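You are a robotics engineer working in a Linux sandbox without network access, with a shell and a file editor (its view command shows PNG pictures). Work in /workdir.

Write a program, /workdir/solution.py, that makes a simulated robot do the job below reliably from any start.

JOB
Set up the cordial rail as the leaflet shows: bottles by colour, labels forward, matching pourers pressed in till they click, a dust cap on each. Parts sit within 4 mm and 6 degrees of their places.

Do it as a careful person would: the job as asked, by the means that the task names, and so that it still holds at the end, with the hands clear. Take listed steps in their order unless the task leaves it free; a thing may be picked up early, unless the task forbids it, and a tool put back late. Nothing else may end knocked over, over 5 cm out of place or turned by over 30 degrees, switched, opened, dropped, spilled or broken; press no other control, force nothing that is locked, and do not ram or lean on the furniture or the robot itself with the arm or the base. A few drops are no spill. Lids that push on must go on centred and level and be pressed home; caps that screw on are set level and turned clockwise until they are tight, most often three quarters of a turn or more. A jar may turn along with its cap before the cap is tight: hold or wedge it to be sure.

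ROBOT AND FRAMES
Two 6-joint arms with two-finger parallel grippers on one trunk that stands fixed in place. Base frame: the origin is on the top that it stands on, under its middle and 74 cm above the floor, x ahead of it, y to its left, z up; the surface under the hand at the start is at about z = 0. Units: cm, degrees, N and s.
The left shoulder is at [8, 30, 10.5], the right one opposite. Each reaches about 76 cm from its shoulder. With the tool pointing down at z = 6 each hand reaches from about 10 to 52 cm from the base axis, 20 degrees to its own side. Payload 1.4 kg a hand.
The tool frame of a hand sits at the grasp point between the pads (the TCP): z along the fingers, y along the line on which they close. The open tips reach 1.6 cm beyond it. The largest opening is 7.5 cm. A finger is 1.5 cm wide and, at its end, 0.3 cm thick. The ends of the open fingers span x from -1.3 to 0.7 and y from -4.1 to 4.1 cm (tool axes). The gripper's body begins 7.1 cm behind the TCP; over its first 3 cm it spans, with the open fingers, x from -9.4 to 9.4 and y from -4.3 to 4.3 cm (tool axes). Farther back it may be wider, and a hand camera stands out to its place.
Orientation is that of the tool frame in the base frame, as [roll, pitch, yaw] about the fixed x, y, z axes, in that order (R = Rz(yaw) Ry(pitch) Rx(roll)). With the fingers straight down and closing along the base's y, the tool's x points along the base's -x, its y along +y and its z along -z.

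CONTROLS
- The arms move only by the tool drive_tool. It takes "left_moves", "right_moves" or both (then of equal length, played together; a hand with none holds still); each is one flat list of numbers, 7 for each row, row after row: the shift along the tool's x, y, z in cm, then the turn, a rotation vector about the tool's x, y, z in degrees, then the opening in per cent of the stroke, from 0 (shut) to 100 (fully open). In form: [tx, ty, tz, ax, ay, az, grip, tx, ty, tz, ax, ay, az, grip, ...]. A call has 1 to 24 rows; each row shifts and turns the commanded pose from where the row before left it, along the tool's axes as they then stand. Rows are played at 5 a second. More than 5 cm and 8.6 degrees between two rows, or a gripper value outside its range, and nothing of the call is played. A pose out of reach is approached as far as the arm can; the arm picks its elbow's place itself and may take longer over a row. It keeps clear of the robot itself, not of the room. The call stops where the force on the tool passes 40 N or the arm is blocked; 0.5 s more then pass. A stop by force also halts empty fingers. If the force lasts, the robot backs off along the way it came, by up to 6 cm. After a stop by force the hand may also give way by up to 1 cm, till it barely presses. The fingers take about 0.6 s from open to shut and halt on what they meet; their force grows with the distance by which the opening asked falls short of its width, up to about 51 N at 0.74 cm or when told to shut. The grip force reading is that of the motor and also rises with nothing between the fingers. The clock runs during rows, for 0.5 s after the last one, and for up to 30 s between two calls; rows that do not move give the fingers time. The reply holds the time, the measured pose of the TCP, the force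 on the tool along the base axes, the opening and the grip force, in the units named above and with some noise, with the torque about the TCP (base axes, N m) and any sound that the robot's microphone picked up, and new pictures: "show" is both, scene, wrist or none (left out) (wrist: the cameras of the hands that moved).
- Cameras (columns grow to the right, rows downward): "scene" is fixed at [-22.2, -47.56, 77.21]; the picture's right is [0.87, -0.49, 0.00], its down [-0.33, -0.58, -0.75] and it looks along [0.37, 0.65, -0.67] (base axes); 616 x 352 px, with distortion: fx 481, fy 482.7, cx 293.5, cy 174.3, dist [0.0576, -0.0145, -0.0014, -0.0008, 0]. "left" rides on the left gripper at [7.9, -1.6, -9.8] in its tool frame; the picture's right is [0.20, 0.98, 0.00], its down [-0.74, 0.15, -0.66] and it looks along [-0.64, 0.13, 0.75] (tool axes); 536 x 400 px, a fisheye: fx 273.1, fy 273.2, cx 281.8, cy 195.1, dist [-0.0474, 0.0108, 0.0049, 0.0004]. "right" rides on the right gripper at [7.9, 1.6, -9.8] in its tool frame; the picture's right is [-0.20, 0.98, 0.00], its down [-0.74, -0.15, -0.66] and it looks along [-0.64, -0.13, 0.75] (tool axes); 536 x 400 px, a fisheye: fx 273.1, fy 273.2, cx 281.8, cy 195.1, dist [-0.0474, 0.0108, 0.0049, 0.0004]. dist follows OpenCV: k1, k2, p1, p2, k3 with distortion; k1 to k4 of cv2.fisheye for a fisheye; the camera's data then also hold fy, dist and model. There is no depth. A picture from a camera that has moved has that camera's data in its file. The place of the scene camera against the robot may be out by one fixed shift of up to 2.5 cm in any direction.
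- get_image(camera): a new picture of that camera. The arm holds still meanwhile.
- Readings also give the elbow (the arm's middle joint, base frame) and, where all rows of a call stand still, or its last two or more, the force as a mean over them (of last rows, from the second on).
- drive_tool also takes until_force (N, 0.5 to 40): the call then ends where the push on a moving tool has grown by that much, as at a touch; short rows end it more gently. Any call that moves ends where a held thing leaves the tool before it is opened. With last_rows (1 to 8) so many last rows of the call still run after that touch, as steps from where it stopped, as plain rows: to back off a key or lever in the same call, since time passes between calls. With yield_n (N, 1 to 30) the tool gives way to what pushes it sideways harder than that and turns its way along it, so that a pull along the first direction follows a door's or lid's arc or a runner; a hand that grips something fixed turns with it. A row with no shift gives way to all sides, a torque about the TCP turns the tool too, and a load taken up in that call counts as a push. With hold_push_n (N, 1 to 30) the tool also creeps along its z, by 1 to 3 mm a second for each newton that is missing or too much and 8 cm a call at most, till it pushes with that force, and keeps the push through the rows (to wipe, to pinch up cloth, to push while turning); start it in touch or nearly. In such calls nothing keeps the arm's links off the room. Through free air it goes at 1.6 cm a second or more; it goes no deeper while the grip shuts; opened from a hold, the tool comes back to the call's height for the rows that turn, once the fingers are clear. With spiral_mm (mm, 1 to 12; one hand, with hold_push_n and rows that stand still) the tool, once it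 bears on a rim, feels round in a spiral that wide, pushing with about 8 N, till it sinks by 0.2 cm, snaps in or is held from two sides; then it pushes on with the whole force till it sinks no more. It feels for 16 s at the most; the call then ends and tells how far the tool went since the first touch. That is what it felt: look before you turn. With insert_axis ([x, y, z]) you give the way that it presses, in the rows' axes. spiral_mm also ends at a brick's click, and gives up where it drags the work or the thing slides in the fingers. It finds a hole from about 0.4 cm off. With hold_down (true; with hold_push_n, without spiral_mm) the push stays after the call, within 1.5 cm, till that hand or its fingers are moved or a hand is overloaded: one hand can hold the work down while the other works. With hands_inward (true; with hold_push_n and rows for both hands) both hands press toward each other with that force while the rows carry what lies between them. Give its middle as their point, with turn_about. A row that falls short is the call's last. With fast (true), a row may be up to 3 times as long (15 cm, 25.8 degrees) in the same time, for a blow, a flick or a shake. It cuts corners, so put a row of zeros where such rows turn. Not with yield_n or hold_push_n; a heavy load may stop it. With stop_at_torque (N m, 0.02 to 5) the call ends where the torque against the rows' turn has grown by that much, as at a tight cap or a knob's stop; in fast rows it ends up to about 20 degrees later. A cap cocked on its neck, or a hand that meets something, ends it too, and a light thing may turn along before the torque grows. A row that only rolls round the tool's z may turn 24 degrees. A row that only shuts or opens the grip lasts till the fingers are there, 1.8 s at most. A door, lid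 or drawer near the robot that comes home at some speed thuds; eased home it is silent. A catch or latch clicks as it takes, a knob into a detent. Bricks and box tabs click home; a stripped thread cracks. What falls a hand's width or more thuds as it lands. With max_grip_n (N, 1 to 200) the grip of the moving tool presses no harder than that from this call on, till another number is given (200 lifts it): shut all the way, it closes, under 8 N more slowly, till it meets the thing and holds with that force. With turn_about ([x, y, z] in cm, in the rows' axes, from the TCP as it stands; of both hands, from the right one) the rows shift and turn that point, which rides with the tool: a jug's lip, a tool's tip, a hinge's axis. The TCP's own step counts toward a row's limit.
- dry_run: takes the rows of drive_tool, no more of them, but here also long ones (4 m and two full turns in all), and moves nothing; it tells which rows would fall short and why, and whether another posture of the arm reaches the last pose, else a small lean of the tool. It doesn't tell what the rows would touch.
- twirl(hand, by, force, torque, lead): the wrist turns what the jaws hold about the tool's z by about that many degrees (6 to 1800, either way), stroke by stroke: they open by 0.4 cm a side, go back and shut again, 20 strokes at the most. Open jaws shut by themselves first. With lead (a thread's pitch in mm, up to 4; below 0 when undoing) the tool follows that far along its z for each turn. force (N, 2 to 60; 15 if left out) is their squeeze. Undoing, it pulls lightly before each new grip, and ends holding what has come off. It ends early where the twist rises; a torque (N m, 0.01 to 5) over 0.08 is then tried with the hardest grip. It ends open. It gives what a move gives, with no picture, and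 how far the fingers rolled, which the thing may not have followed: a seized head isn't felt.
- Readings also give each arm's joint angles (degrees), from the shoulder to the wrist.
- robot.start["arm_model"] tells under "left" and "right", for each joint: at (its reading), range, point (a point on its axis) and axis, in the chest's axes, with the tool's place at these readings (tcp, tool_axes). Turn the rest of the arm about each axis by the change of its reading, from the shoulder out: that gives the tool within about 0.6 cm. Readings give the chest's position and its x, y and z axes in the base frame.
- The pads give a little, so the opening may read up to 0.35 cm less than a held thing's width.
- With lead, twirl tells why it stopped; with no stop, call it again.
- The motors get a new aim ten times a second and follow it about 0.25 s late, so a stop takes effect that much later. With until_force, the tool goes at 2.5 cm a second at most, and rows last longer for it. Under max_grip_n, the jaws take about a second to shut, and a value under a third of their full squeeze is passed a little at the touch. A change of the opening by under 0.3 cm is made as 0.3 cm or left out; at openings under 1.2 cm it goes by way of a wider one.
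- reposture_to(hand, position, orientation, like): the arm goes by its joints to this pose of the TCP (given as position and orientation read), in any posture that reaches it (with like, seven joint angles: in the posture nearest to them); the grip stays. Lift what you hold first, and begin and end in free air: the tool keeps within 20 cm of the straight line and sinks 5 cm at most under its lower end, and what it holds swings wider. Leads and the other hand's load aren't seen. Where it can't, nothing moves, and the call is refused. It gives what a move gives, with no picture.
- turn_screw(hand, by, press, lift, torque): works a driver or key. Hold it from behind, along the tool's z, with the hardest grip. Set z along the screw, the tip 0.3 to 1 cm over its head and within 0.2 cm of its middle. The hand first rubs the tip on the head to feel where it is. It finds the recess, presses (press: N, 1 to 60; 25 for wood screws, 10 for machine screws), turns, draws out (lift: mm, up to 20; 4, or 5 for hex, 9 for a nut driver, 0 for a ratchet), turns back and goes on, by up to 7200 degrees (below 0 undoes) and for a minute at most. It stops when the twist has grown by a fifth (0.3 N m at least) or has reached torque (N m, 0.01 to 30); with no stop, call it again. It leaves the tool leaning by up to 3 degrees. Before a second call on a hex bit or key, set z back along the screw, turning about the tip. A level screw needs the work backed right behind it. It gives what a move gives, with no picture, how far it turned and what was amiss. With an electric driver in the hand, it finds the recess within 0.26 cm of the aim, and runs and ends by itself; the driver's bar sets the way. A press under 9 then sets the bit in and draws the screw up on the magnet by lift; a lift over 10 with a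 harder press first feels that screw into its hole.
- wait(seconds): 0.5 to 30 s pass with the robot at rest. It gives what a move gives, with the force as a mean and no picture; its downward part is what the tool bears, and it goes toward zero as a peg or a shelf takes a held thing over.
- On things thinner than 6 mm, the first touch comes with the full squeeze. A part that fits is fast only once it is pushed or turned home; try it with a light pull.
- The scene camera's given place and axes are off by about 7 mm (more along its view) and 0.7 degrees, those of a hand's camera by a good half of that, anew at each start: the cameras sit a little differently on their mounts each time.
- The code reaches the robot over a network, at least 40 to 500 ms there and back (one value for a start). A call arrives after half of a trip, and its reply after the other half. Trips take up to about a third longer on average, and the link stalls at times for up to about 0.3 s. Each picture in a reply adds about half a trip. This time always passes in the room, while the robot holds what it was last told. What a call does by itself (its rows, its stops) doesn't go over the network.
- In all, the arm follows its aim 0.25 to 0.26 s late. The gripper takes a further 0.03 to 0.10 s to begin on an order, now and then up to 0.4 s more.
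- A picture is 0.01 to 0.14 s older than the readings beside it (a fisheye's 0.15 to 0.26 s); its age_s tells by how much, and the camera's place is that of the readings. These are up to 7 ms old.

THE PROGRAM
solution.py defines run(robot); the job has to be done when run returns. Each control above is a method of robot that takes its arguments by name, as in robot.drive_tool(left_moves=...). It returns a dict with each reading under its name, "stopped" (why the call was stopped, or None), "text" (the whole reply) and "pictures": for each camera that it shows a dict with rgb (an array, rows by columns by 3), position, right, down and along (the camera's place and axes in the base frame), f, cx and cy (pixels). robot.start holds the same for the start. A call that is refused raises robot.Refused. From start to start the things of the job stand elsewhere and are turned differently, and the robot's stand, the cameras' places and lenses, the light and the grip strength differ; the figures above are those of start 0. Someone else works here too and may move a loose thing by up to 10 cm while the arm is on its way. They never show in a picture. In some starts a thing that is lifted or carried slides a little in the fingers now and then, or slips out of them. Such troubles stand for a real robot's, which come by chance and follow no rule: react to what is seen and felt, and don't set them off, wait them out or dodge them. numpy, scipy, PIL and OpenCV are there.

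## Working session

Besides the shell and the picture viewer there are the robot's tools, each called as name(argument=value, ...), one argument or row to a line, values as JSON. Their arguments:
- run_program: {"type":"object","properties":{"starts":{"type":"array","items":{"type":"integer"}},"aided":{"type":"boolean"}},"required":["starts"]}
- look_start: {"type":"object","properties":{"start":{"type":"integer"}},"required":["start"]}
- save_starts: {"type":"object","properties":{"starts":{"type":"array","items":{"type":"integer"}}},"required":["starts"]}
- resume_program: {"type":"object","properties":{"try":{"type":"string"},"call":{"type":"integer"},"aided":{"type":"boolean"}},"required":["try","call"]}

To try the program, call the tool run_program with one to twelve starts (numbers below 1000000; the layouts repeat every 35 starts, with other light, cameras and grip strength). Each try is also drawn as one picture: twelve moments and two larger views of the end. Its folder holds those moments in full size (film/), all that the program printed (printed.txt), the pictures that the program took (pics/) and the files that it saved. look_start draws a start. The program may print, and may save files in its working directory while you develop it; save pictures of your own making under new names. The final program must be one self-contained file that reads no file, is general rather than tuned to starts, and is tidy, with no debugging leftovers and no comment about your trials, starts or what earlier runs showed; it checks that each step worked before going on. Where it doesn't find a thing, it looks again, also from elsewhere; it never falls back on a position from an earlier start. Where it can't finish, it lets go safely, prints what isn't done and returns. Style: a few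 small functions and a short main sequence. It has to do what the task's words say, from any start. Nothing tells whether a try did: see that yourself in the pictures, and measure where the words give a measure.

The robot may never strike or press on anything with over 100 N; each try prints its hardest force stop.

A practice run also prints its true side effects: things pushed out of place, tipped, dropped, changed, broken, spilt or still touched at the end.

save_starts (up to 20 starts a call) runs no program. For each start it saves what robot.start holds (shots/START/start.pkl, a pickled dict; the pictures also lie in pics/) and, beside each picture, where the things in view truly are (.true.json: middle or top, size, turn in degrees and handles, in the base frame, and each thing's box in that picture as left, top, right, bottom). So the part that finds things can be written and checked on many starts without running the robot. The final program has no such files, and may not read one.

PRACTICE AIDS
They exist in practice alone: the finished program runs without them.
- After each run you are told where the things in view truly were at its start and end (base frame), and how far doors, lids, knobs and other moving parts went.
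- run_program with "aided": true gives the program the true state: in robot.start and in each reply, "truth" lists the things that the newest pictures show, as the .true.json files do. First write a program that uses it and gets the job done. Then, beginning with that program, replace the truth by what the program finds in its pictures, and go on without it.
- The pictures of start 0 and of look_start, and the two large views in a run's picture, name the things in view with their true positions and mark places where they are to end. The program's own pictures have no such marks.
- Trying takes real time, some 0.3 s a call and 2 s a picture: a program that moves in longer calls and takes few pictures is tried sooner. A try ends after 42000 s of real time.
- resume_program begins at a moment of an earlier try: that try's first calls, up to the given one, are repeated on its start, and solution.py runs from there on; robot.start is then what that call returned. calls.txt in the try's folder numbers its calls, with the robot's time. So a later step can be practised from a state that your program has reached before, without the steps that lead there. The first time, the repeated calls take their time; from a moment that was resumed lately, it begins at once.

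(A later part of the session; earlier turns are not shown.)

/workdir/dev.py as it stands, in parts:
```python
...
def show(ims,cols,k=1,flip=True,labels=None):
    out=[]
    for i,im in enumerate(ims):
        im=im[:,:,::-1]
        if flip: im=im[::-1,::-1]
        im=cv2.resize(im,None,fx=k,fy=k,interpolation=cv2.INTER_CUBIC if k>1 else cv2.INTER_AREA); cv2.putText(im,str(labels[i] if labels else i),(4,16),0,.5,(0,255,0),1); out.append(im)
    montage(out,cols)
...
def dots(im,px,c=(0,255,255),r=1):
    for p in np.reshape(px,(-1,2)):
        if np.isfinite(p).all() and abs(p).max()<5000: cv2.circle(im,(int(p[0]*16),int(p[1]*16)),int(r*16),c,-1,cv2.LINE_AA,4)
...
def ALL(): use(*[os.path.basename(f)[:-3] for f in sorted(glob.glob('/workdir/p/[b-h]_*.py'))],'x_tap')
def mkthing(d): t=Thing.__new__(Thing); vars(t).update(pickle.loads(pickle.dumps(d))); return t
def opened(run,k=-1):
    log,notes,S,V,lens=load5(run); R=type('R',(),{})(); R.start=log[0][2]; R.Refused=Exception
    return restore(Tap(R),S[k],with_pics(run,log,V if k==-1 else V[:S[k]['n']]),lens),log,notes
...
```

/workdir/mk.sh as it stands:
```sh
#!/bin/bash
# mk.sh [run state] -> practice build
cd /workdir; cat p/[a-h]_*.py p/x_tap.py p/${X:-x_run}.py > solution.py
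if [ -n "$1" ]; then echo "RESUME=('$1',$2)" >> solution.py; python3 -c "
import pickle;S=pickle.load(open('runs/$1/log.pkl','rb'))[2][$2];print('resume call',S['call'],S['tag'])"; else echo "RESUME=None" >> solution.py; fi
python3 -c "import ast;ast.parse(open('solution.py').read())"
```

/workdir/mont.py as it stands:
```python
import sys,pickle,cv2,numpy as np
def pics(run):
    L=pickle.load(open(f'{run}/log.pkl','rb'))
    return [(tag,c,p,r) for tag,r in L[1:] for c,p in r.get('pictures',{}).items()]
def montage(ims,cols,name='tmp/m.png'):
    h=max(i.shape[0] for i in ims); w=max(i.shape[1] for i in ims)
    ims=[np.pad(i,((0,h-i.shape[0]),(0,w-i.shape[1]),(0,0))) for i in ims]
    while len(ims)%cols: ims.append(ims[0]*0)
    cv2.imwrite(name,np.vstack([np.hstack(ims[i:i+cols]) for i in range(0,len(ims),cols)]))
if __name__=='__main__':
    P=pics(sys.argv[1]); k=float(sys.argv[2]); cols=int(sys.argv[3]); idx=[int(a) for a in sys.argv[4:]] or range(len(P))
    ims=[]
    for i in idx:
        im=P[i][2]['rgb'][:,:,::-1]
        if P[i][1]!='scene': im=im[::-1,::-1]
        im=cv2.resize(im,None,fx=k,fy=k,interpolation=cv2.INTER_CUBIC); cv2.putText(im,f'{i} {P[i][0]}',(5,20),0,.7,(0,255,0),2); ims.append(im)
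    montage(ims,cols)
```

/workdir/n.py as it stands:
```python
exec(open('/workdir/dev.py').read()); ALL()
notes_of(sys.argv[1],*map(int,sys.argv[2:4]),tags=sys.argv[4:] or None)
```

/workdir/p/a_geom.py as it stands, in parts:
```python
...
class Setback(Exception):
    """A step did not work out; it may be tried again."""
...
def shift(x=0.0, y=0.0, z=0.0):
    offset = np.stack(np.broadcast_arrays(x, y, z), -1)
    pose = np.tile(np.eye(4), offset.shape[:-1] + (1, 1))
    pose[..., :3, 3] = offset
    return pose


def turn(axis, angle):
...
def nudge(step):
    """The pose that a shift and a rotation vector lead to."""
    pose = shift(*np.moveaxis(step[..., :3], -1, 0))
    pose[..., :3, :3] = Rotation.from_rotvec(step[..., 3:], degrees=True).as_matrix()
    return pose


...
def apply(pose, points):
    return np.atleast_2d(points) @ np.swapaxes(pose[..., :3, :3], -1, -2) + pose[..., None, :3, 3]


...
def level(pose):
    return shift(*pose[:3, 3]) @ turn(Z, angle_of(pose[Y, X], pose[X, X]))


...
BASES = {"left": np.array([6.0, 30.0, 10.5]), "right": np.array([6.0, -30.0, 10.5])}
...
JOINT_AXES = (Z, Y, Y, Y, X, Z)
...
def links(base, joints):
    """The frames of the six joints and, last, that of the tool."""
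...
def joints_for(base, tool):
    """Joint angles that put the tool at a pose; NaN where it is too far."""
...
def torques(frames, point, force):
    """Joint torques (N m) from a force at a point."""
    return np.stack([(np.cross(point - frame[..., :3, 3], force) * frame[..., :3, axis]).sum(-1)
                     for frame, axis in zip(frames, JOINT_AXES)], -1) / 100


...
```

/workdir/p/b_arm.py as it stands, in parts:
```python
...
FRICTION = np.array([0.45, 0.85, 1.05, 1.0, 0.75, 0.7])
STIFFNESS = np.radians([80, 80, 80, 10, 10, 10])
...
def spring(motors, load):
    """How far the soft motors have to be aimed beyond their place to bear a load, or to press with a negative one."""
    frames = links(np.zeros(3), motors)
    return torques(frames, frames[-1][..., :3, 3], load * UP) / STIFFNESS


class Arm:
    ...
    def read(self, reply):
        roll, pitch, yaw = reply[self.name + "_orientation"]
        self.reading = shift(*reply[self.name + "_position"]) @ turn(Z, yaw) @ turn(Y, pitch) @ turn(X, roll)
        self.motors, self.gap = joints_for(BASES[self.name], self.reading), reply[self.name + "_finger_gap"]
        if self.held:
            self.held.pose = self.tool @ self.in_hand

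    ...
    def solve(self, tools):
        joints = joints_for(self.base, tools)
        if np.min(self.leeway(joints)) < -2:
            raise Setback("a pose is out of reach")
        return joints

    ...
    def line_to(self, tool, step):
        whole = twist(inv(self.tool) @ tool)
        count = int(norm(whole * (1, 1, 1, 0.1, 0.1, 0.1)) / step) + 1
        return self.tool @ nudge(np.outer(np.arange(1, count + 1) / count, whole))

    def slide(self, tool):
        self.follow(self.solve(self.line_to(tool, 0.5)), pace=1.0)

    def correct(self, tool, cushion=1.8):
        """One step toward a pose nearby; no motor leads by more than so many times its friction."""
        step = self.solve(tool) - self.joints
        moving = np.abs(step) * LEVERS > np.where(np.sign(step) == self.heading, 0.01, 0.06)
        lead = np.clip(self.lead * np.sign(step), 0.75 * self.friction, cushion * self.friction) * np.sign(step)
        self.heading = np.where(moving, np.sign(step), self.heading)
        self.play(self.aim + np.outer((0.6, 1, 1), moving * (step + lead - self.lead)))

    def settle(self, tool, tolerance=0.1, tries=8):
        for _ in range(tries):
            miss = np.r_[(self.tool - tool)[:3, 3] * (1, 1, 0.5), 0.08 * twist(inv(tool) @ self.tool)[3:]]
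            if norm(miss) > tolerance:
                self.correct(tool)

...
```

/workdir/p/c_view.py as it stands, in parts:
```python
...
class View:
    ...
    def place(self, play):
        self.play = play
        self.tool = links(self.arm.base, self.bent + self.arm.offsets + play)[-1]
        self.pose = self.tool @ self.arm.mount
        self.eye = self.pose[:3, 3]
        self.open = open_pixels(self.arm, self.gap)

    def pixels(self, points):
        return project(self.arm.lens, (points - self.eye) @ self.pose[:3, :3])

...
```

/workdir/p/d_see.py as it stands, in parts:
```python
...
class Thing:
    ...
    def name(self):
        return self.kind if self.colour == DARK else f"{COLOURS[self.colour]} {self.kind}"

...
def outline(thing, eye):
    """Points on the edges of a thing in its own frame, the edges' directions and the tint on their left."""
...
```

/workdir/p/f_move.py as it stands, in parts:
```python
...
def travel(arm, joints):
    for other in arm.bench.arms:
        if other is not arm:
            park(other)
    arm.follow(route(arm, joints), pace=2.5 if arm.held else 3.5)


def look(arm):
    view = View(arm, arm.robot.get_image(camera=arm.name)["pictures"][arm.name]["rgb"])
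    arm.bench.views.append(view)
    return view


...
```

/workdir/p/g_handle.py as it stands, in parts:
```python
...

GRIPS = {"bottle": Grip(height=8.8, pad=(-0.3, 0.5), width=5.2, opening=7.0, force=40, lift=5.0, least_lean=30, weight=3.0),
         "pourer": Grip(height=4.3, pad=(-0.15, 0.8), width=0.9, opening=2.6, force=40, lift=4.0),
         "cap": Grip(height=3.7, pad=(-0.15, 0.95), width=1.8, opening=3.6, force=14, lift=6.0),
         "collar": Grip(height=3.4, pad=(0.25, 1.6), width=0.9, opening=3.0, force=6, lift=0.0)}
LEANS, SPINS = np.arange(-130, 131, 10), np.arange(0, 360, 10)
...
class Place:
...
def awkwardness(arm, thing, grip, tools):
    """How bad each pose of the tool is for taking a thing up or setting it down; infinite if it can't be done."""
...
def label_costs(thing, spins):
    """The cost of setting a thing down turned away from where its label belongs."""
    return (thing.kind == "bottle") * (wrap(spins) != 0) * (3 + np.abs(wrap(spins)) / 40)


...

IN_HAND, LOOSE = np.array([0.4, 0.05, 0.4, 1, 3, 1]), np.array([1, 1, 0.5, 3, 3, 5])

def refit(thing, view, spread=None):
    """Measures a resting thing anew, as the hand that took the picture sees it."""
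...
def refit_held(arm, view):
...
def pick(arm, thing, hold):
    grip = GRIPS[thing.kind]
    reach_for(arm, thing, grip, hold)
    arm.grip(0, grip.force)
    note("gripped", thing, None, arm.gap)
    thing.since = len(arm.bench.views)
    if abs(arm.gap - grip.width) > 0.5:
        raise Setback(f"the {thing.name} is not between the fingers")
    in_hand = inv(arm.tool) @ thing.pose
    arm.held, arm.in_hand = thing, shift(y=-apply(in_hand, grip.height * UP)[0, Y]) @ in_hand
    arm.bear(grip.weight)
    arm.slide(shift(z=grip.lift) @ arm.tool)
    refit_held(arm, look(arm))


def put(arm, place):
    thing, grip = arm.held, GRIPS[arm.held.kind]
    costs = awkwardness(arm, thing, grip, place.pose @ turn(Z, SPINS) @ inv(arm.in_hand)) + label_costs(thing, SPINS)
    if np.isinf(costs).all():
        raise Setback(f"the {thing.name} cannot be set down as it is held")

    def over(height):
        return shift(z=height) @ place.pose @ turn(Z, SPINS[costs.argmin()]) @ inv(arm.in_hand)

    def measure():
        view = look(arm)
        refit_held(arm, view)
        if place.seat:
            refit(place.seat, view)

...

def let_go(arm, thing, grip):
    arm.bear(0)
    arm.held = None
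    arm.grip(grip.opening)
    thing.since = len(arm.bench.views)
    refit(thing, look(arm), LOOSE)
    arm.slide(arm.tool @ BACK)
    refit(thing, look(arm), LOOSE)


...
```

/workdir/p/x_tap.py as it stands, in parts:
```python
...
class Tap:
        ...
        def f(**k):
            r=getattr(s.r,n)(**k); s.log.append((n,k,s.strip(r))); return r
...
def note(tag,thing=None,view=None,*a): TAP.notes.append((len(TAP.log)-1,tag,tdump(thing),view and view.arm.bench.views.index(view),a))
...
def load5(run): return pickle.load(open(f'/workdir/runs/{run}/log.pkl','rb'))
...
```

View /workdir/tmp/m.png

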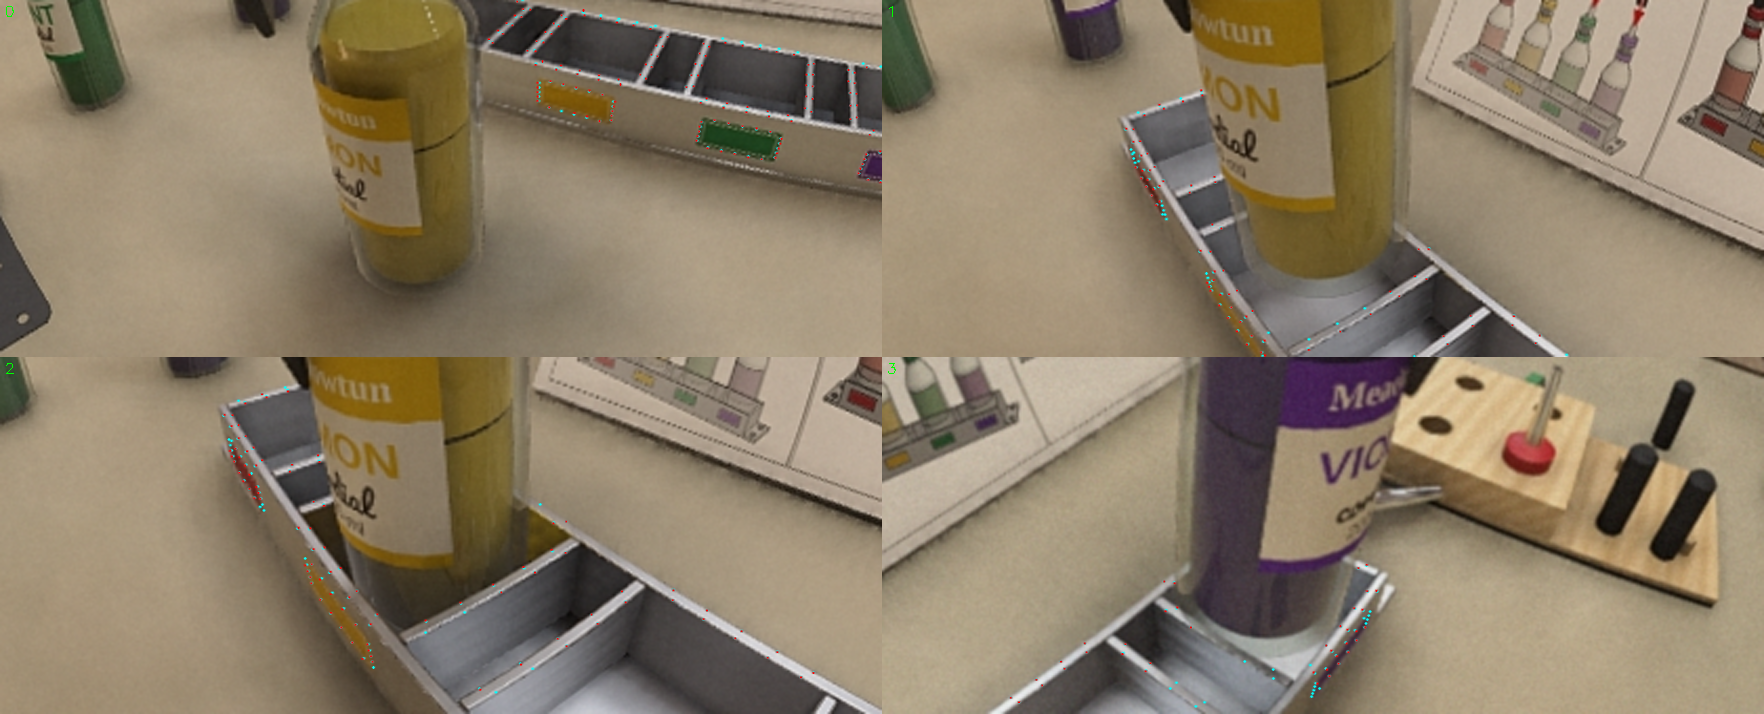

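resume_program(
  try="010_start2",
  call=74,
  aided=true,
)

```text
start 2: the program ran to its end; ended at 453 s after 179 calls; force stops 0; side effects: cordial mint is still touched; picture: runs/013_start2/film.png
truly, at the start (base frame, cm): cherry cordial bottle middle [47.6, 41.9, 8.3], turned 17.0 degrees; black dust cap middle [23.9, -22.4, 3.4], turned -92.0 degrees; lemon cordial bottle middle [22.6, 11.3, 8.3], turned -112.0 degrees; black dust cap middle [43.7, -36.0, 2.6], turned 9.0 degrees; mint cordial bottle middle [19.7, 35.7, 8.3], turned -81.0 degrees; black dust cap middle [20.3, -21.8, 3.4], turned -80.0 degrees; violet cordial bottle middle [34.2, 34.7, 8.3], turned 32.0 degrees; black dust cap middle [20.3, -35.1, 2.6], turned 85.0 degrees; red pourer middle [29.9, -22.6, 4.8], turned -92.0 degrees; yellow pourer middle [36.1, -16.6, 1.5], turned -135.0 degrees; green pourer middle [32.7, -33.6, 1.5], turned -12.0 degrees; purple pourer middle [42.1, -26.8, 1.5], turned -18.0 degrees; pourer holder middle [27.3, -25.5, 1.5], turned -92.0 degrees; leaflet middle [60.1, -1.5, 13.3], turned -84.0 degrees
truly, at the end (base frame, cm): cherry cordial bottle middle [47.6, 41.9, 8.3], turned 17.0 degrees; black dust cap middle [23.9, -22.4, 3.4], turned -92.0 degrees; lemon cordial bottle middle [36.2, 9.0, 8.8], turned -91.0 degrees; black dust cap middle [43.7, -36.0, 2.6], turned 9.0 degrees; mint cordial bottle middle [36.5, 0.8, 11.7], turned -151.0 degrees; black dust cap middle [20.3, -21.8, 3.4], turned -80.0 degrees; violet cordial bottle middle [36.1, -7.8, 8.8], turned -90.0 degrees; black dust cap middle [20.3, -35.1, 2.6], turned 85.0 degrees; red pourer middle [29.9, -22.6, 4.8], turned -92.0 degrees; yellow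 pourer middle [36.1, -16.6, 1.5], turned -135.0 degrees; purple pourer middle [42.1, -26.8, 1.5], turned -18.0 degrees; leaflet middle [60.1, -1.5, 13.3], turned -84.0 degrees; pourer holder middle [27.3, -25.5, 1.5], turned -92.0 degrees
(0, 1, 2, 3)
yellow bottle 1.2 left 30 True
purple bottle 1.2 left 30 True
green bottle 5.3 right 60 True
Traceback (most recent call last):
  File "solution.py", line 1349, in run
    pick(arm,thing,hold); state(bench,'picked'); put(arm,place); let_go(arm,thing,GRIPS[k]); state(bench,'put')
                                                 ~~~^^^^^^^^^^^
  File "solution.py", line 1217, in put
    raise Setback(f"the {thing.name} does not go in")
<run_path>.Setback: the green bottle does not go in
```

```bash
cd /workdir && OMP_NUM_THREADS=1 python3 n.py 013_start2 125 300 | cut -c1-170; cat >> dev.py <<'E'
def full(run,vis,k=1.15,cols=3):
    B,log,notes=opened(run); M={vi:cv2.resize(B.views[vi].rgb,None,fx=k,fy=k,interpolation=cv2.INTER_CUBIC) for vi in vis}
    for c,tag,d,vi,a in notes:
        if vi in vis and d: t=mkthing(d); v=B.views[vi]; dots(M[vi],(v.pixels(apply(t.pose,outline(t,v.eye)[0]))+.5)*k-.5,r=.6)
    show(list(M.values()),cols,labels=vis)
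E
cat > v.py <<'E'
exec(open('/workdir/dev.py').read()); ALL()
full(sys.argv[1],list(map(int,sys.argv[2:])),1)
E
OMP_NUM_THREADS=1 python3 v.py 013_start2 51 52 54
```

```text
125 refit green bottle v48 [0.51 0.26 0.15 0.74 0.75] 0.6425115 | true [19.7, 35.7, 8.3] t0 y-81 err [-0.36  0.15  0.56] tilt 0.0
129 refit green bottle v49 [0.51 0.23 0.69 0.15 0.87] 0.5575599 | true [19.7, 35.7, 8.3] t0 y-81 err [-0.4   0.19  0.62] tilt 0.0
138 gripped green bottle 5.17
141 held green bottle v50 [0.83] 0.40583193 | true [19.7, 34.9, 10.9] t3 y-82 err [-0.16  0.13  0.82] tilt 4.5
141 state  5 picked 204 40
144 held green bottle v51 [0.83] 0.31687307 | true [35.8, -0.1, 12.8] t2 y-150 err [-0.18 -0.07  0.16] tilt 1.5
144 refit rail v51 [0.74 0.67 0.66 0.81 0.67] 0.0
155 held green bottle v52 [0.8] 0.30103198 | true [36.2, 0.2, 12.1] t3 y-151 err [-0.2   0.09  0.21] tilt 1.1
155 refit rail v52 [0.72 0.59 0.68 0.65 0.79] 0.11111111
175 down green bottle v53 [ 0.1  -0.29  2.96] [ 0.86  1.91 -2.09  0.94 -0.65 -0.76] | true [36.2, 0.6, 11.7] t3 y-151 err [-0.22  0.08  0.19] tilt 0.3
176 step  [ 0.19 -0.06  0.24] [ 0.63  1.6   0.48 -0.12 -0.54 -0.61]
177 step  [0.17 0.02 0.46] [ 0.51  1.8   0.56  0.75 -0.61 -0.35]
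178 step  [0.23 0.04 0.73] [ 0.53  2.08  0.57  1.81 -0.72  0.96]
179 held green bottle v54 [0.83] 0.31186795 | true [36.5, 0.8, 11.7] t4 y-151 err [-0.31  0.02  0.07] tilt 1.4
179 refit rail v54 [0.65 0.71 0.71 0.78 0.83] 0.21052632
179 down green bottle [0.58 0.06 2.9 ] [ 0.53  2.08  0.57  1.81 -0.72  0.96]
179 state  6 end 253 42
```

View /workdir/tmp/m.png

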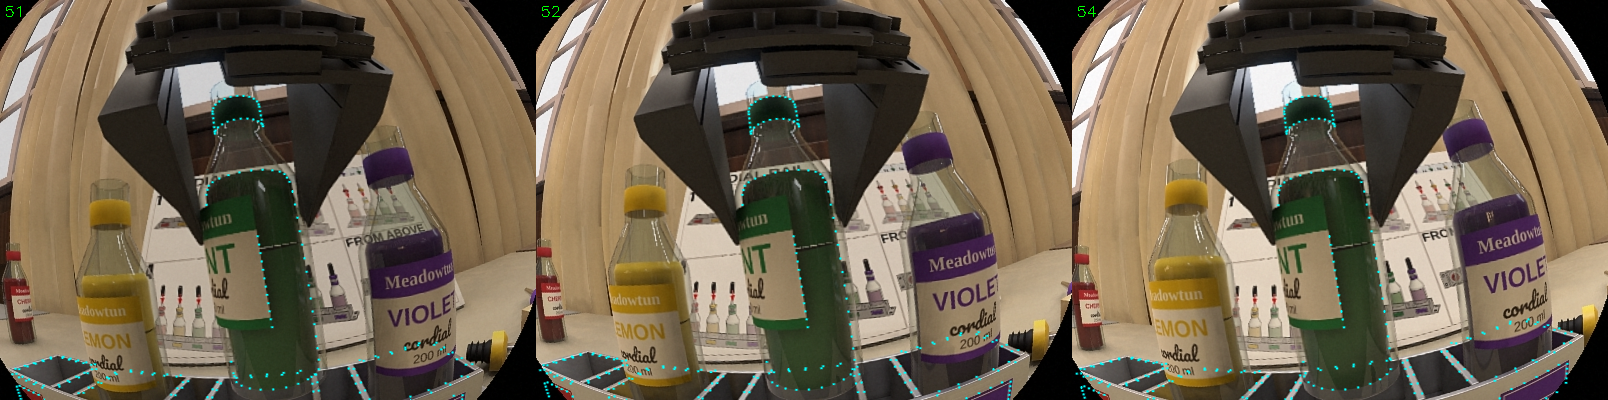

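```bash
cd /workdir && python3 - <<'E'
s=open('p/g_handle.py').read()
a=s.index('def put('); b=s.index('def let_go(')
s=s[:a]+'''def measure(arm, place):
    view = look(arm)
    refit_held(arm, view)
    if place.seat:
        refit(place.seat, view)


def lower(arm, place, aside):
    """Lines the held thing up over its place, so much aside, and lets it down; tells whether it got there."""
    def over(height):
        return shift(z=height) @ place.pose @ aside @ inv(arm.in_hand)

    for height, tolerance in ((place.entry + 0.9, 0.2), (place.entry + 0.35, 0.08)):
        measure(arm, place)
        for step in arm.line_to(over(height), 0.5):
            arm.correct(step)
        arm.settle(over(height), tolerance)
    note("down", arm.held, look(arm), (arm.held.pose - place.pose)[:3, 3], arm.lead)
    for step in arm.line_to(over(0), 0.35):
        arm.correct(step, cushion=1.15)
        if (arm.tool - step)[Z, 3] > 0.7:
            break
    measure(arm, place)
    note("down", arm.held, None, (arm.held.pose - place.pose)[:3, 3], arm.lead)
    return (arm.held.pose - place.pose)[Z, 3] < 0.55 and norm((arm.held.pose - place.pose)[:2, 3]) < 0.9


def put(arm, place):
    thing, grip = arm.held, GRIPS[arm.held.kind]
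    costs = awkwardness(arm, thing, grip, place.pose @ turn(Z, SPINS) @ inv(arm.in_hand)) + label_costs(thing, SPINS)
    if np.isinf(costs).all():
        raise Setback(f"the {thing.name} cannot be set down as it is held")
    spun = turn(Z, SPINS[costs.argmin()])
    travel(arm, arm.solve(shift(z=grip.lift) @ place.pose @ spun @ inv(arm.in_hand)))
    sight = level(inv(arm.in_hand) @ arm.mount)
    for across, along in PROBES:
        if lower(arm, place, spun @ sight @ shift(across, along) @ inv(sight)):
            return
        arm.slide(shift(z=max(0.5, place.entry + 1.2 - (thing.pose - place.pose)[Z, 3])) @ arm.tool)
    raise Setback(f"the {thing.name} does not go in")


'''+s[b:]
s=s.replace("weight=3.0","weight=4.3").replace("IN_HAND, LOOSE =","PROBES = ((0, 0), (0, -0.3), (0, 0.3), (0.25, 0), (-0.25, 0), (0, -0.6), (0, 0.6))\nIN_HAND, LOOSE =")
s=s.replace('''    arm.slide(shift(z=grip.lift) @ arm.tool)
''','''    arm.slide(shift(z=grip.lift) @ arm.tool)
    note("load", None, None, arm.lead - arm.heading * FRICTION, spring(arm.motors, 1))
''')
open('p/g_handle.py','w').write(s)
E
./mk.sh 010_start2 0
```

```text
resume call 74 stock
```

resume_program(
  try="010_start2",
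  call=74,
  aided=true,
)

```text
start 2: the program ran to its end; ended at 575 s after 278 calls; force stops 0; side effects: cordial mint is still touched; picture: runs/014_start2/film.png
truly, at the start (base frame, cm): cherry cordial bottle middle [47.6, 41.9, 8.3], turned 17.0 degrees; black dust cap middle [23.9, -22.4, 3.4], turned -92.0 degrees; lemon cordial bottle middle [22.6, 11.3, 8.3], turned -112.0 degrees; black dust cap middle [43.7, -36.0, 2.6], turned 9.0 degrees; mint cordial bottle middle [19.7, 35.7, 8.3], turned -81.0 degrees; black dust cap middle [20.3, -21.8, 3.4], turned -80.0 degrees; violet cordial bottle middle [34.2, 34.7, 8.3], turned 32.0 degrees; black dust cap middle [20.3, -35.1, 2.6], turned 85.0 degrees; red pourer middle [29.9, -22.6, 4.8], turned -92.0 degrees; yellow pourer middle [36.1, -16.6, 1.5], turned -135.0 degrees; green pourer middle [32.7, -33.6, 1.5], turned -12.0 degrees; purple pourer middle [42.1, -26.8, 1.5], turned -18.0 degrees; pourer holder middle [27.3, -25.5, 1.5], turned -92.0 degrees; leaflet middle [60.1, -1.5, 13.3], turned -84.0 degrees
truly, at the end (base frame, cm): cherry cordial bottle middle [47.6, 41.9, 8.3], turned 17.0 degrees; black dust cap middle [23.9, -22.4, 3.4], turned -92.0 degrees; lemon cordial bottle middle [36.2, 9.0, 8.8], turned -90.0 degrees; black dust cap middle [43.7, -36.0, 2.6], turned 9.0 degrees; mint cordial bottle middle [35.7, 1.1, 13.7], turned -150.0 degrees; black dust cap middle [20.3, -21.8, 3.4], turned -80.0 degrees; violet cordial bottle middle [36.2, -7.8, 8.8], turned -90.0 degrees; black dust cap middle [20.3, -35.1, 2.6], turned 85.0 degrees; red pourer middle [29.9, -22.6, 4.8], turned -92.0 degrees; yellow pourer middle [36.1, -16.6, 1.5], turned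 -135.0 degrees; purple pourer middle [42.1, -26.8, 1.5], turned -18.0 degrees; leaflet middle [60.1, -1.5, 13.3], turned -84.0 degrees; pourer holder middle [27.3, -25.5, 1.5], turned -92.0 degrees
(0, 1, 2, 3)
yellow bottle 1.2 left 30 True
purple bottle 1.2 left 30 True
green bottle 5.3 right 60 True
Traceback (most recent call last):
  File "solution.py", line 1358, in run
    pick(arm,thing,hold); state(bench,'picked'); put(arm,place); let_go(arm,thing,GRIPS[k]); state(bench,'put')
                                                 ~~~^^^^^^^^^^^
  File "solution.py", line 1226, in put
    raise Setback(f"the {thing.name} does not go in")
<run_path>.Setback: the green bottle does not go in
```

```bash
cd /workdir && OMP_NUM_THREADS=1 python3 n.py 014_start2 0 300 down load | cut -c1-170; OMP_NUM_THREADS=1 python3 v.py 014_start2 54 58 62
```

```text
16 load  [-0.03  0.19 -0.41 -0.82 -0.11  0.01] [ 0.   -0.16 -0.2  -0.17  0.21 -0.01]
28 down yellow bottle v35 [-0.03 -0.03  3.37] [-0.3  -0.49 -0.97 -1.1  -0.6  -0.38] | true [36.0, 8.8, 12.0] t2 y-90 err [-0.13  0.13  0.09] tilt 0.1
39 down yellow bottle [ 0.19 -0.32  0.1 ] [-0.27  0.86  1.19 -1.15  0.79 -0.26]
61 load  [-0.07 -0.06 -0.22 -0.73  0.09 -0.03] [ 0.   -0.19 -0.21 -0.26 -0.22  0.02]
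79 down purple bottle v44 [-0.12  0.06  3.21] [ 0.19  0.65 -1.02 -0.96  0.75  0.36] | true [36.0, -7.7, 11.7] t1 y-90 err [-0.14 -0.23  0.15] tilt 0.3
90 down purple bottle [-0.42  0.67  0.12] [ 0.22  0.76  1.51 -0.53  0.28  0.43]
116 load  [-0.   -0.65  5.67 -2.93 -0.36 -0.37] [ 0.   -0.47 -0.32 -1.19 -0.   -0.01]
135 down green bottle v53 [-0.02  0.06  3.37] [ 0.53  1.84  2.28 -2.15  1.31  0.29] | true [36.3, 0.9, 12.1] t3 y-151 err [-0.24  0.03  0.13] tilt 0.2
138 down green bottle [0.19 0.17 3.46] [ 0.35  1.71  2.53 -2.54  1.09  0.06]
158 down green bottle v57 [ 0.24 -0.11  3.31] [-0.22  1.77  2.37 -2.2   0.88 -1.19] | true [36.7, 0.8, 12.0] t3 y-151 err [-0.3  -0.    0.14] tilt 0.4
162 down green bottle [ 0.4  -0.09  3.2 ] [-0.26  1.82  2.93 -3.24  0.7  -1.13]
180 down green bottle v61 [-0.23 -0.09  3.74] [ 0.54  1.4   2.52 -2.26 -0.56 -0.83] | true [36.2, 0.8, 12.5] t3 y-150 err [-0.31  0.05  0.15] tilt 0.3
184 down green bottle [-0.18  0.19  3.7 ] [-0.13  1.81  2.56 -2.6   1.08 -0.68]
201 down green bottle v65 [-0.13  0.21  3.62] [ 0.52  1.58  2.35 -2.37  1.1  -0.76] | true [36.3, 1.0, 12.3] t3 y-150 err [-0.27  0.06  0.14] tilt 0.4
205 down green bottle [-0.03  0.11  3.51] [ 0.46  1.78  2.8  -3.33  0.85 -0.84]
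223 down green bottle v69 [ 0.03 -0.44  3.5 ] [ 0.59  1.68  2.43 -2.35  0.94 -1.04] | true [36.4, 0.4, 12.2] t3 y-150 err [-0.24  0.07  0.11] tilt 0.6
227 down green bottle [ 0.04 -0.49  3.37] [ 0.42  1.82  2.69 -3.04  0.93 -0.96]
246 down green bottle v73 [ 0.4  -0.2   3.34] [ 0.47  1.8   2.4  -2.59  0.71 -0.92] | true [36.9, 0.7, 12.0] t3 y-150 err [-0.3   0.05  0.11] tilt 1.2
250 down green bottle [ 0.42 -0.13  3.24] [ 0.46  1.86  2.83 -2.98  0.75 -0.84]
273 down green bottle v77 [-0.52  0.02  3.86] [ 0.6   1.79  2.71 -2.33  1.49  0.4 ] | true [35.7, 0.9, 12.6] t3 y-150 err [-0.21  0.02  0.14] tilt 0.1
277 down green bottle [-0.53  0.17  3.81] [ 0.54  1.68  2.57 -2.69 -0.56 -0.98]
```

View /workdir/tmp/m.png

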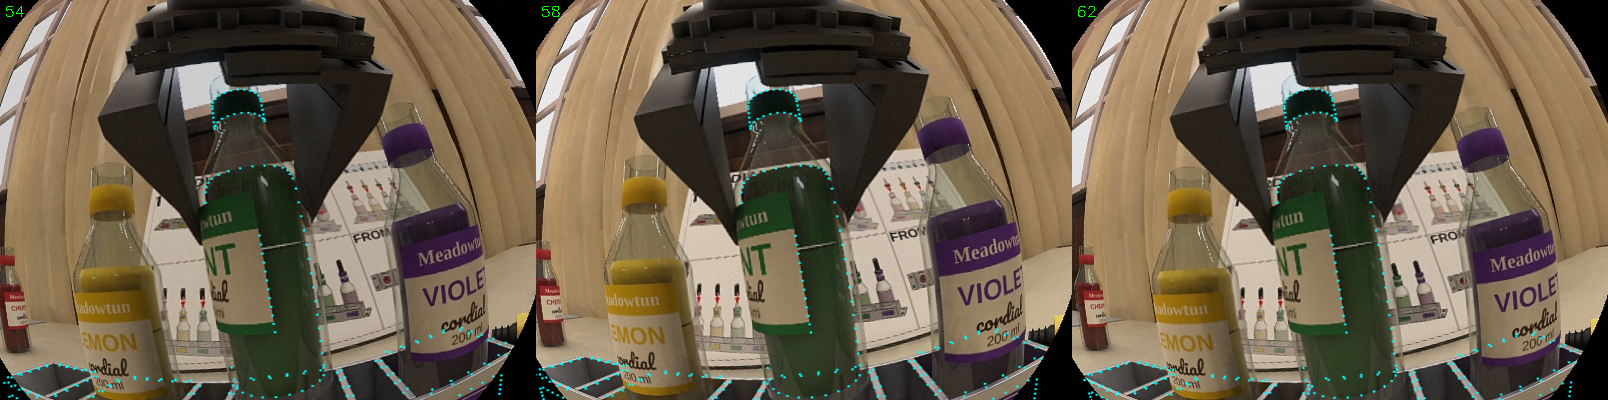

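```bash
cd /workdir && cat > tx.py <<'E'
exec(open('/workdir/dev.py').read()); ALL()
log=load5(sys.argv[1])[0]; lo,hi=map(int,sys.argv[2:4])
for i,(n,k,r) in enumerate(log):
    if i and n!='get_image':
        x=[l for l in r['text'].split('\n') if l.split(':')[0] not in r]; ks=[f'{q}={r[q]}' for q in r if not q.startswith(('left','right','chest','time','text','pictures','truth')) and r[q]]
        h='left' if 'left_moves' in k else 'right'
        if lo<=i<=hi: print(i,n,r[h+'_joint angles'],r[h+'_position'],r[h+'_force'],r[h+'_finger_gap'],x,ks)
        elif (x or ks) and n=='drive_tool': print(i,x,ks)
E
OMP_NUM_THREADS=1 python3 tx.py 014_start2 112 121 | cut -c1-330 | head -40
```

```text
112 drive_tool [79.9, 51.0, 0.0, 53.8, 8.6, 88.6, -2.6] [17.76, 37.0, 13.06] [1.2, 3.5, 0.8] 6.99 [] []
113 drive_tool [79.9, 51.0, 0.0, 53.8, 8.6, 88.6, -2.6] [17.75, 37.01, 13.06] [0.4, 2.9, 0.8] 6.99 [] []
114 drive_tool [79.9, 51.0, 0.0, 53.8, 8.6, 88.7, -2.6] [17.79, 37.01, 13.07] [1.2, 2.2, 0.0] 5.17 [] []
115 drive_tool [79.9, 51.0, 0.0, 53.7, 8.5, 88.9, -2.5] [17.86, 37.05, 13.26] [1.3, 3.1, -3.2] 5.17 [] []
116 drive_tool [79.8, 52.8, 0.0, 34.3, 24.0, 89.2, -2.2] [18.0, 36.98, 20.91] [-0.7, -7.2, -6.3] 5.17 [] []
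118 drive_tool [64.7, -4.2, 0.0, 114.3, 13.1, 132.1, 25.7] [32.14, 2.47, 19.25] [-0.6, -0.1, -2.3] 5.17 [] []
119 drive_tool [61.0, -2.4, 0.0, 115.8, 8.3, 132.5, 25.4] [34.7, 1.54, 18.25] [-0.1, -0.1, -2.9] 5.17 [] []
121 drive_tool [61.0, -1.8, 0.0, 116.0, 8.0, 132.5, 25.1] [34.78, 1.58, 17.78] [0.0, 0.1, -2.6] 5.17 [] []
```

```bash
cd /workdir && cat > tmp/a.py <<'E'
exec(open('/workdir/dev.py').read()); ALL()
for run,lo,hi in (('014_start2',96,128),):
  B,log,notes=opened(run,0)
  for i,(n,k,r) in enumerate(log):
    for a in B.arms:
        if n=='reposture_to' and k['hand']==a.name: a.command=a.reading; print(i,'sync',a.name)
        if a.name+'_moves' in k:
            R=np.reshape(k[a.name+'_moves'],(-1,7)); lo2=999
            for row in R: a.command=a.command@nudge(row[:6]); lo2=min(lo2,joints_for(BASES[a.name],a.command)[2])
            a.read(r); fr=links(BASES[a.name],a.motors); F=np.array(r.get(a.name+'_mean force',r[a.name+'_force']))
            tau=torques(fr,fr[-1][:3,3],F)+np.array([f[:3,ax]@r[a.name+'_ft_torque'] for f,ax in zip(fr,JOINT_AXES)])
            if lo<=i<=hi: print(i,a.name[0],len(R),round(lo2),(joints_for(BASES[a.name],a.command)-a.motors).round(1),(-tau/STIFFNESS).round(1))
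E
OMP_NUM_THREADS=1 python3 tmp/a.py
```

```text
96 r 4 79 [-0.4 -0.  -1.1 -0.9 -0.4  0.3] [-0.2 -0.3 -0.4 -2.2  0.8 -0.3]
97 l 24 75 [ 0.6 -0.8 -0.4  0.9 -0.5 -0.8] [ 0.  -0.2 -0.2 -0.  -0.2 -0. ]
98 l 12 80 [ 0.9 -0.7 -0.2  0.5 -0.  -0.5] [ 0.3 -0.4 -0.4 -1.  -1.7  0.4]
99 sync left
100 r 24 79 [ 0.5  0.7  0.9 -1.4 -0.4 -0.4] [ 0.1  0.4  0.4  1.1 -0.5 -0.1]
101 r 18 73 [ 0.3  1.1 -1.1 -1.3 -0.5 -0.5] [ 0.1 -0.4 -0.9 -4.9 -0.1 -0. ]
103 r 3 72 [ 0.4  1.3 -1.4  1.2  0.5  0.5] [ 0.1 -0.4 -0.8 -4.  -0.1  0.1]
104 r 10 58 [ 0.5  1.6 -1.7  1.3  0.4  0.4] [ 0.2 -0.3 -0.9 -5.3 -0.3  0.4]
106 r 3 57 [ 0.4  1.8 -2.2  1.8  0.2  0.3] [ 0.1 -0.3 -1.  -5.9 -0.1  0.1]
107 r 3 55 [ 0.4  1.2 -0.9  0.9  0.3  0.4] [-0.  -1.  -1.5 -8.3  0.1 -0.1]
108 r 3 56 [ 0.6  1.8  1.3 -1.9  0.3  0.4] [ 0.4  0.6  0.1 -0.7 -0.7  0.2]
109 r 3 54 [ 0.6  1.6  1.  -2.7  0.5  0.5] [ 0.  -0.2 -0.9 -5.9  0.1 -0.2]
110 r 3 55 [ 0.6  1.5  2.8 -2.3  0.5  0.4] [-0.1  0.5  0.3  1.   0.3  0.2]
111 r 3 56 [ 0.6 -0.7  4.2 -2.5  0.5  0.4] [ 0.6  0.5  0.7  4.1 -1.2  0.8]
112 r 3 57 [ 0.6 -0.7  3.2 -2.2  0.4  0.4] [ 0.3  0.3  0.6  3.6 -0.4  0.2]
113 r 3 57 [ 0.5 -0.7  3.2 -2.3  0.4  0.4] [ 0.2  0.2  0.6  3.6 -0.4  0.2]
114 r 4 57 [ 0.6 -0.7  3.3 -2.3  0.3  0.4] [ 0.2  0.2  0.5  3.5 -0.  -0. ]
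115 r 4 56 [ 0.5 -2.7  1.9 -7.1  0.   0.4] [ 0.4 -1.6 -0.8 -1.5 -0.8  0.3]
116 r 11 37 [ 0.4 -1.8  3.2 -7.   0.4  0.3] [  0.3  -2.4  -2.3 -12.6  -0.4   0.1]
118 r 24 35 [-0.1  0.5  1.6 -7.4  2.5 -0.7] [-0.2 -0.6 -0.7 -2.4  1.5 -0.1]
119 r 4 116 [-0.2  0.6  1.4 -6.5  2.5 -0.9] [ 0.  -0.8 -0.9 -3.   0.9  0. ]
121 r 3 117 [-0.2  0.3  1.3 -6.4  2.5 -0.7] [-0.  -0.8 -0.8 -2.7  1.2  0.2]
122 r 3 118 [-0.2  0.4  1.6 -6.8  2.4 -0.8] [-0.4 -0.7 -0.6 -2.   2.  -0.1]
123 r 3 118 [-0.3  0.6  1.4 -6.5  2.3 -0.9] [-0.3 -0.8 -0.8 -2.7  1.8  0.1]
124 r 3 119 [-0.2  0.8  1.5 -6.6  2.4 -0.9] [-0.5 -0.6 -0.4 -0.7  2.3 -0.5]
125 r 3 120 [-0.1  0.7  1.3 -6.3  2.6 -0.8] [ 0.  -0.6 -0.7 -2.5  0.5 -0.1]
126 r 3 120 [ 0.1  0.5  1.4 -6.4  2.4 -0.8] [-0.1 -0.8 -0.7 -2.3  1.4 -0.1]
127 r 3 120 [ 0.3 -1.6  1.4 -6.4  2.2 -0.8] [-0.  -1.2 -0.5 -0.2  2.4 -0.5]
128 r 3 120 [ 0.4 -0.1  1.4 -6.3  0.5 -0.8] [ 0.1 -1.1 -1.1 -3.3  0.8 -0.1]
```

```bash
cd /workdir && ls && wc -l p/*.py
```

```text
anch.py
cal0.py
chk.py
dev.py
dump.py
fit2.py
fitk.py
lay.py
mk.sh
mont.py
n.py
ov.py
p
pics
runs
sfm.py
shots
solution.py
src
start0
tmp
tools.py
tx.py
v.py
  198 p/a_geom.py
  151 p/b_arm.py
  144 p/c_view.py
  208 p/d_see.py
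  173 p/e_find.py
  143 p/f_move.py
  235 p/g_handle.py
   45 p/h_main.py
   21 p/x_fric.py
   19 p/x_run.py
   19 p/x_survey.py
   47 p/x_tap.py
 1403 total
```

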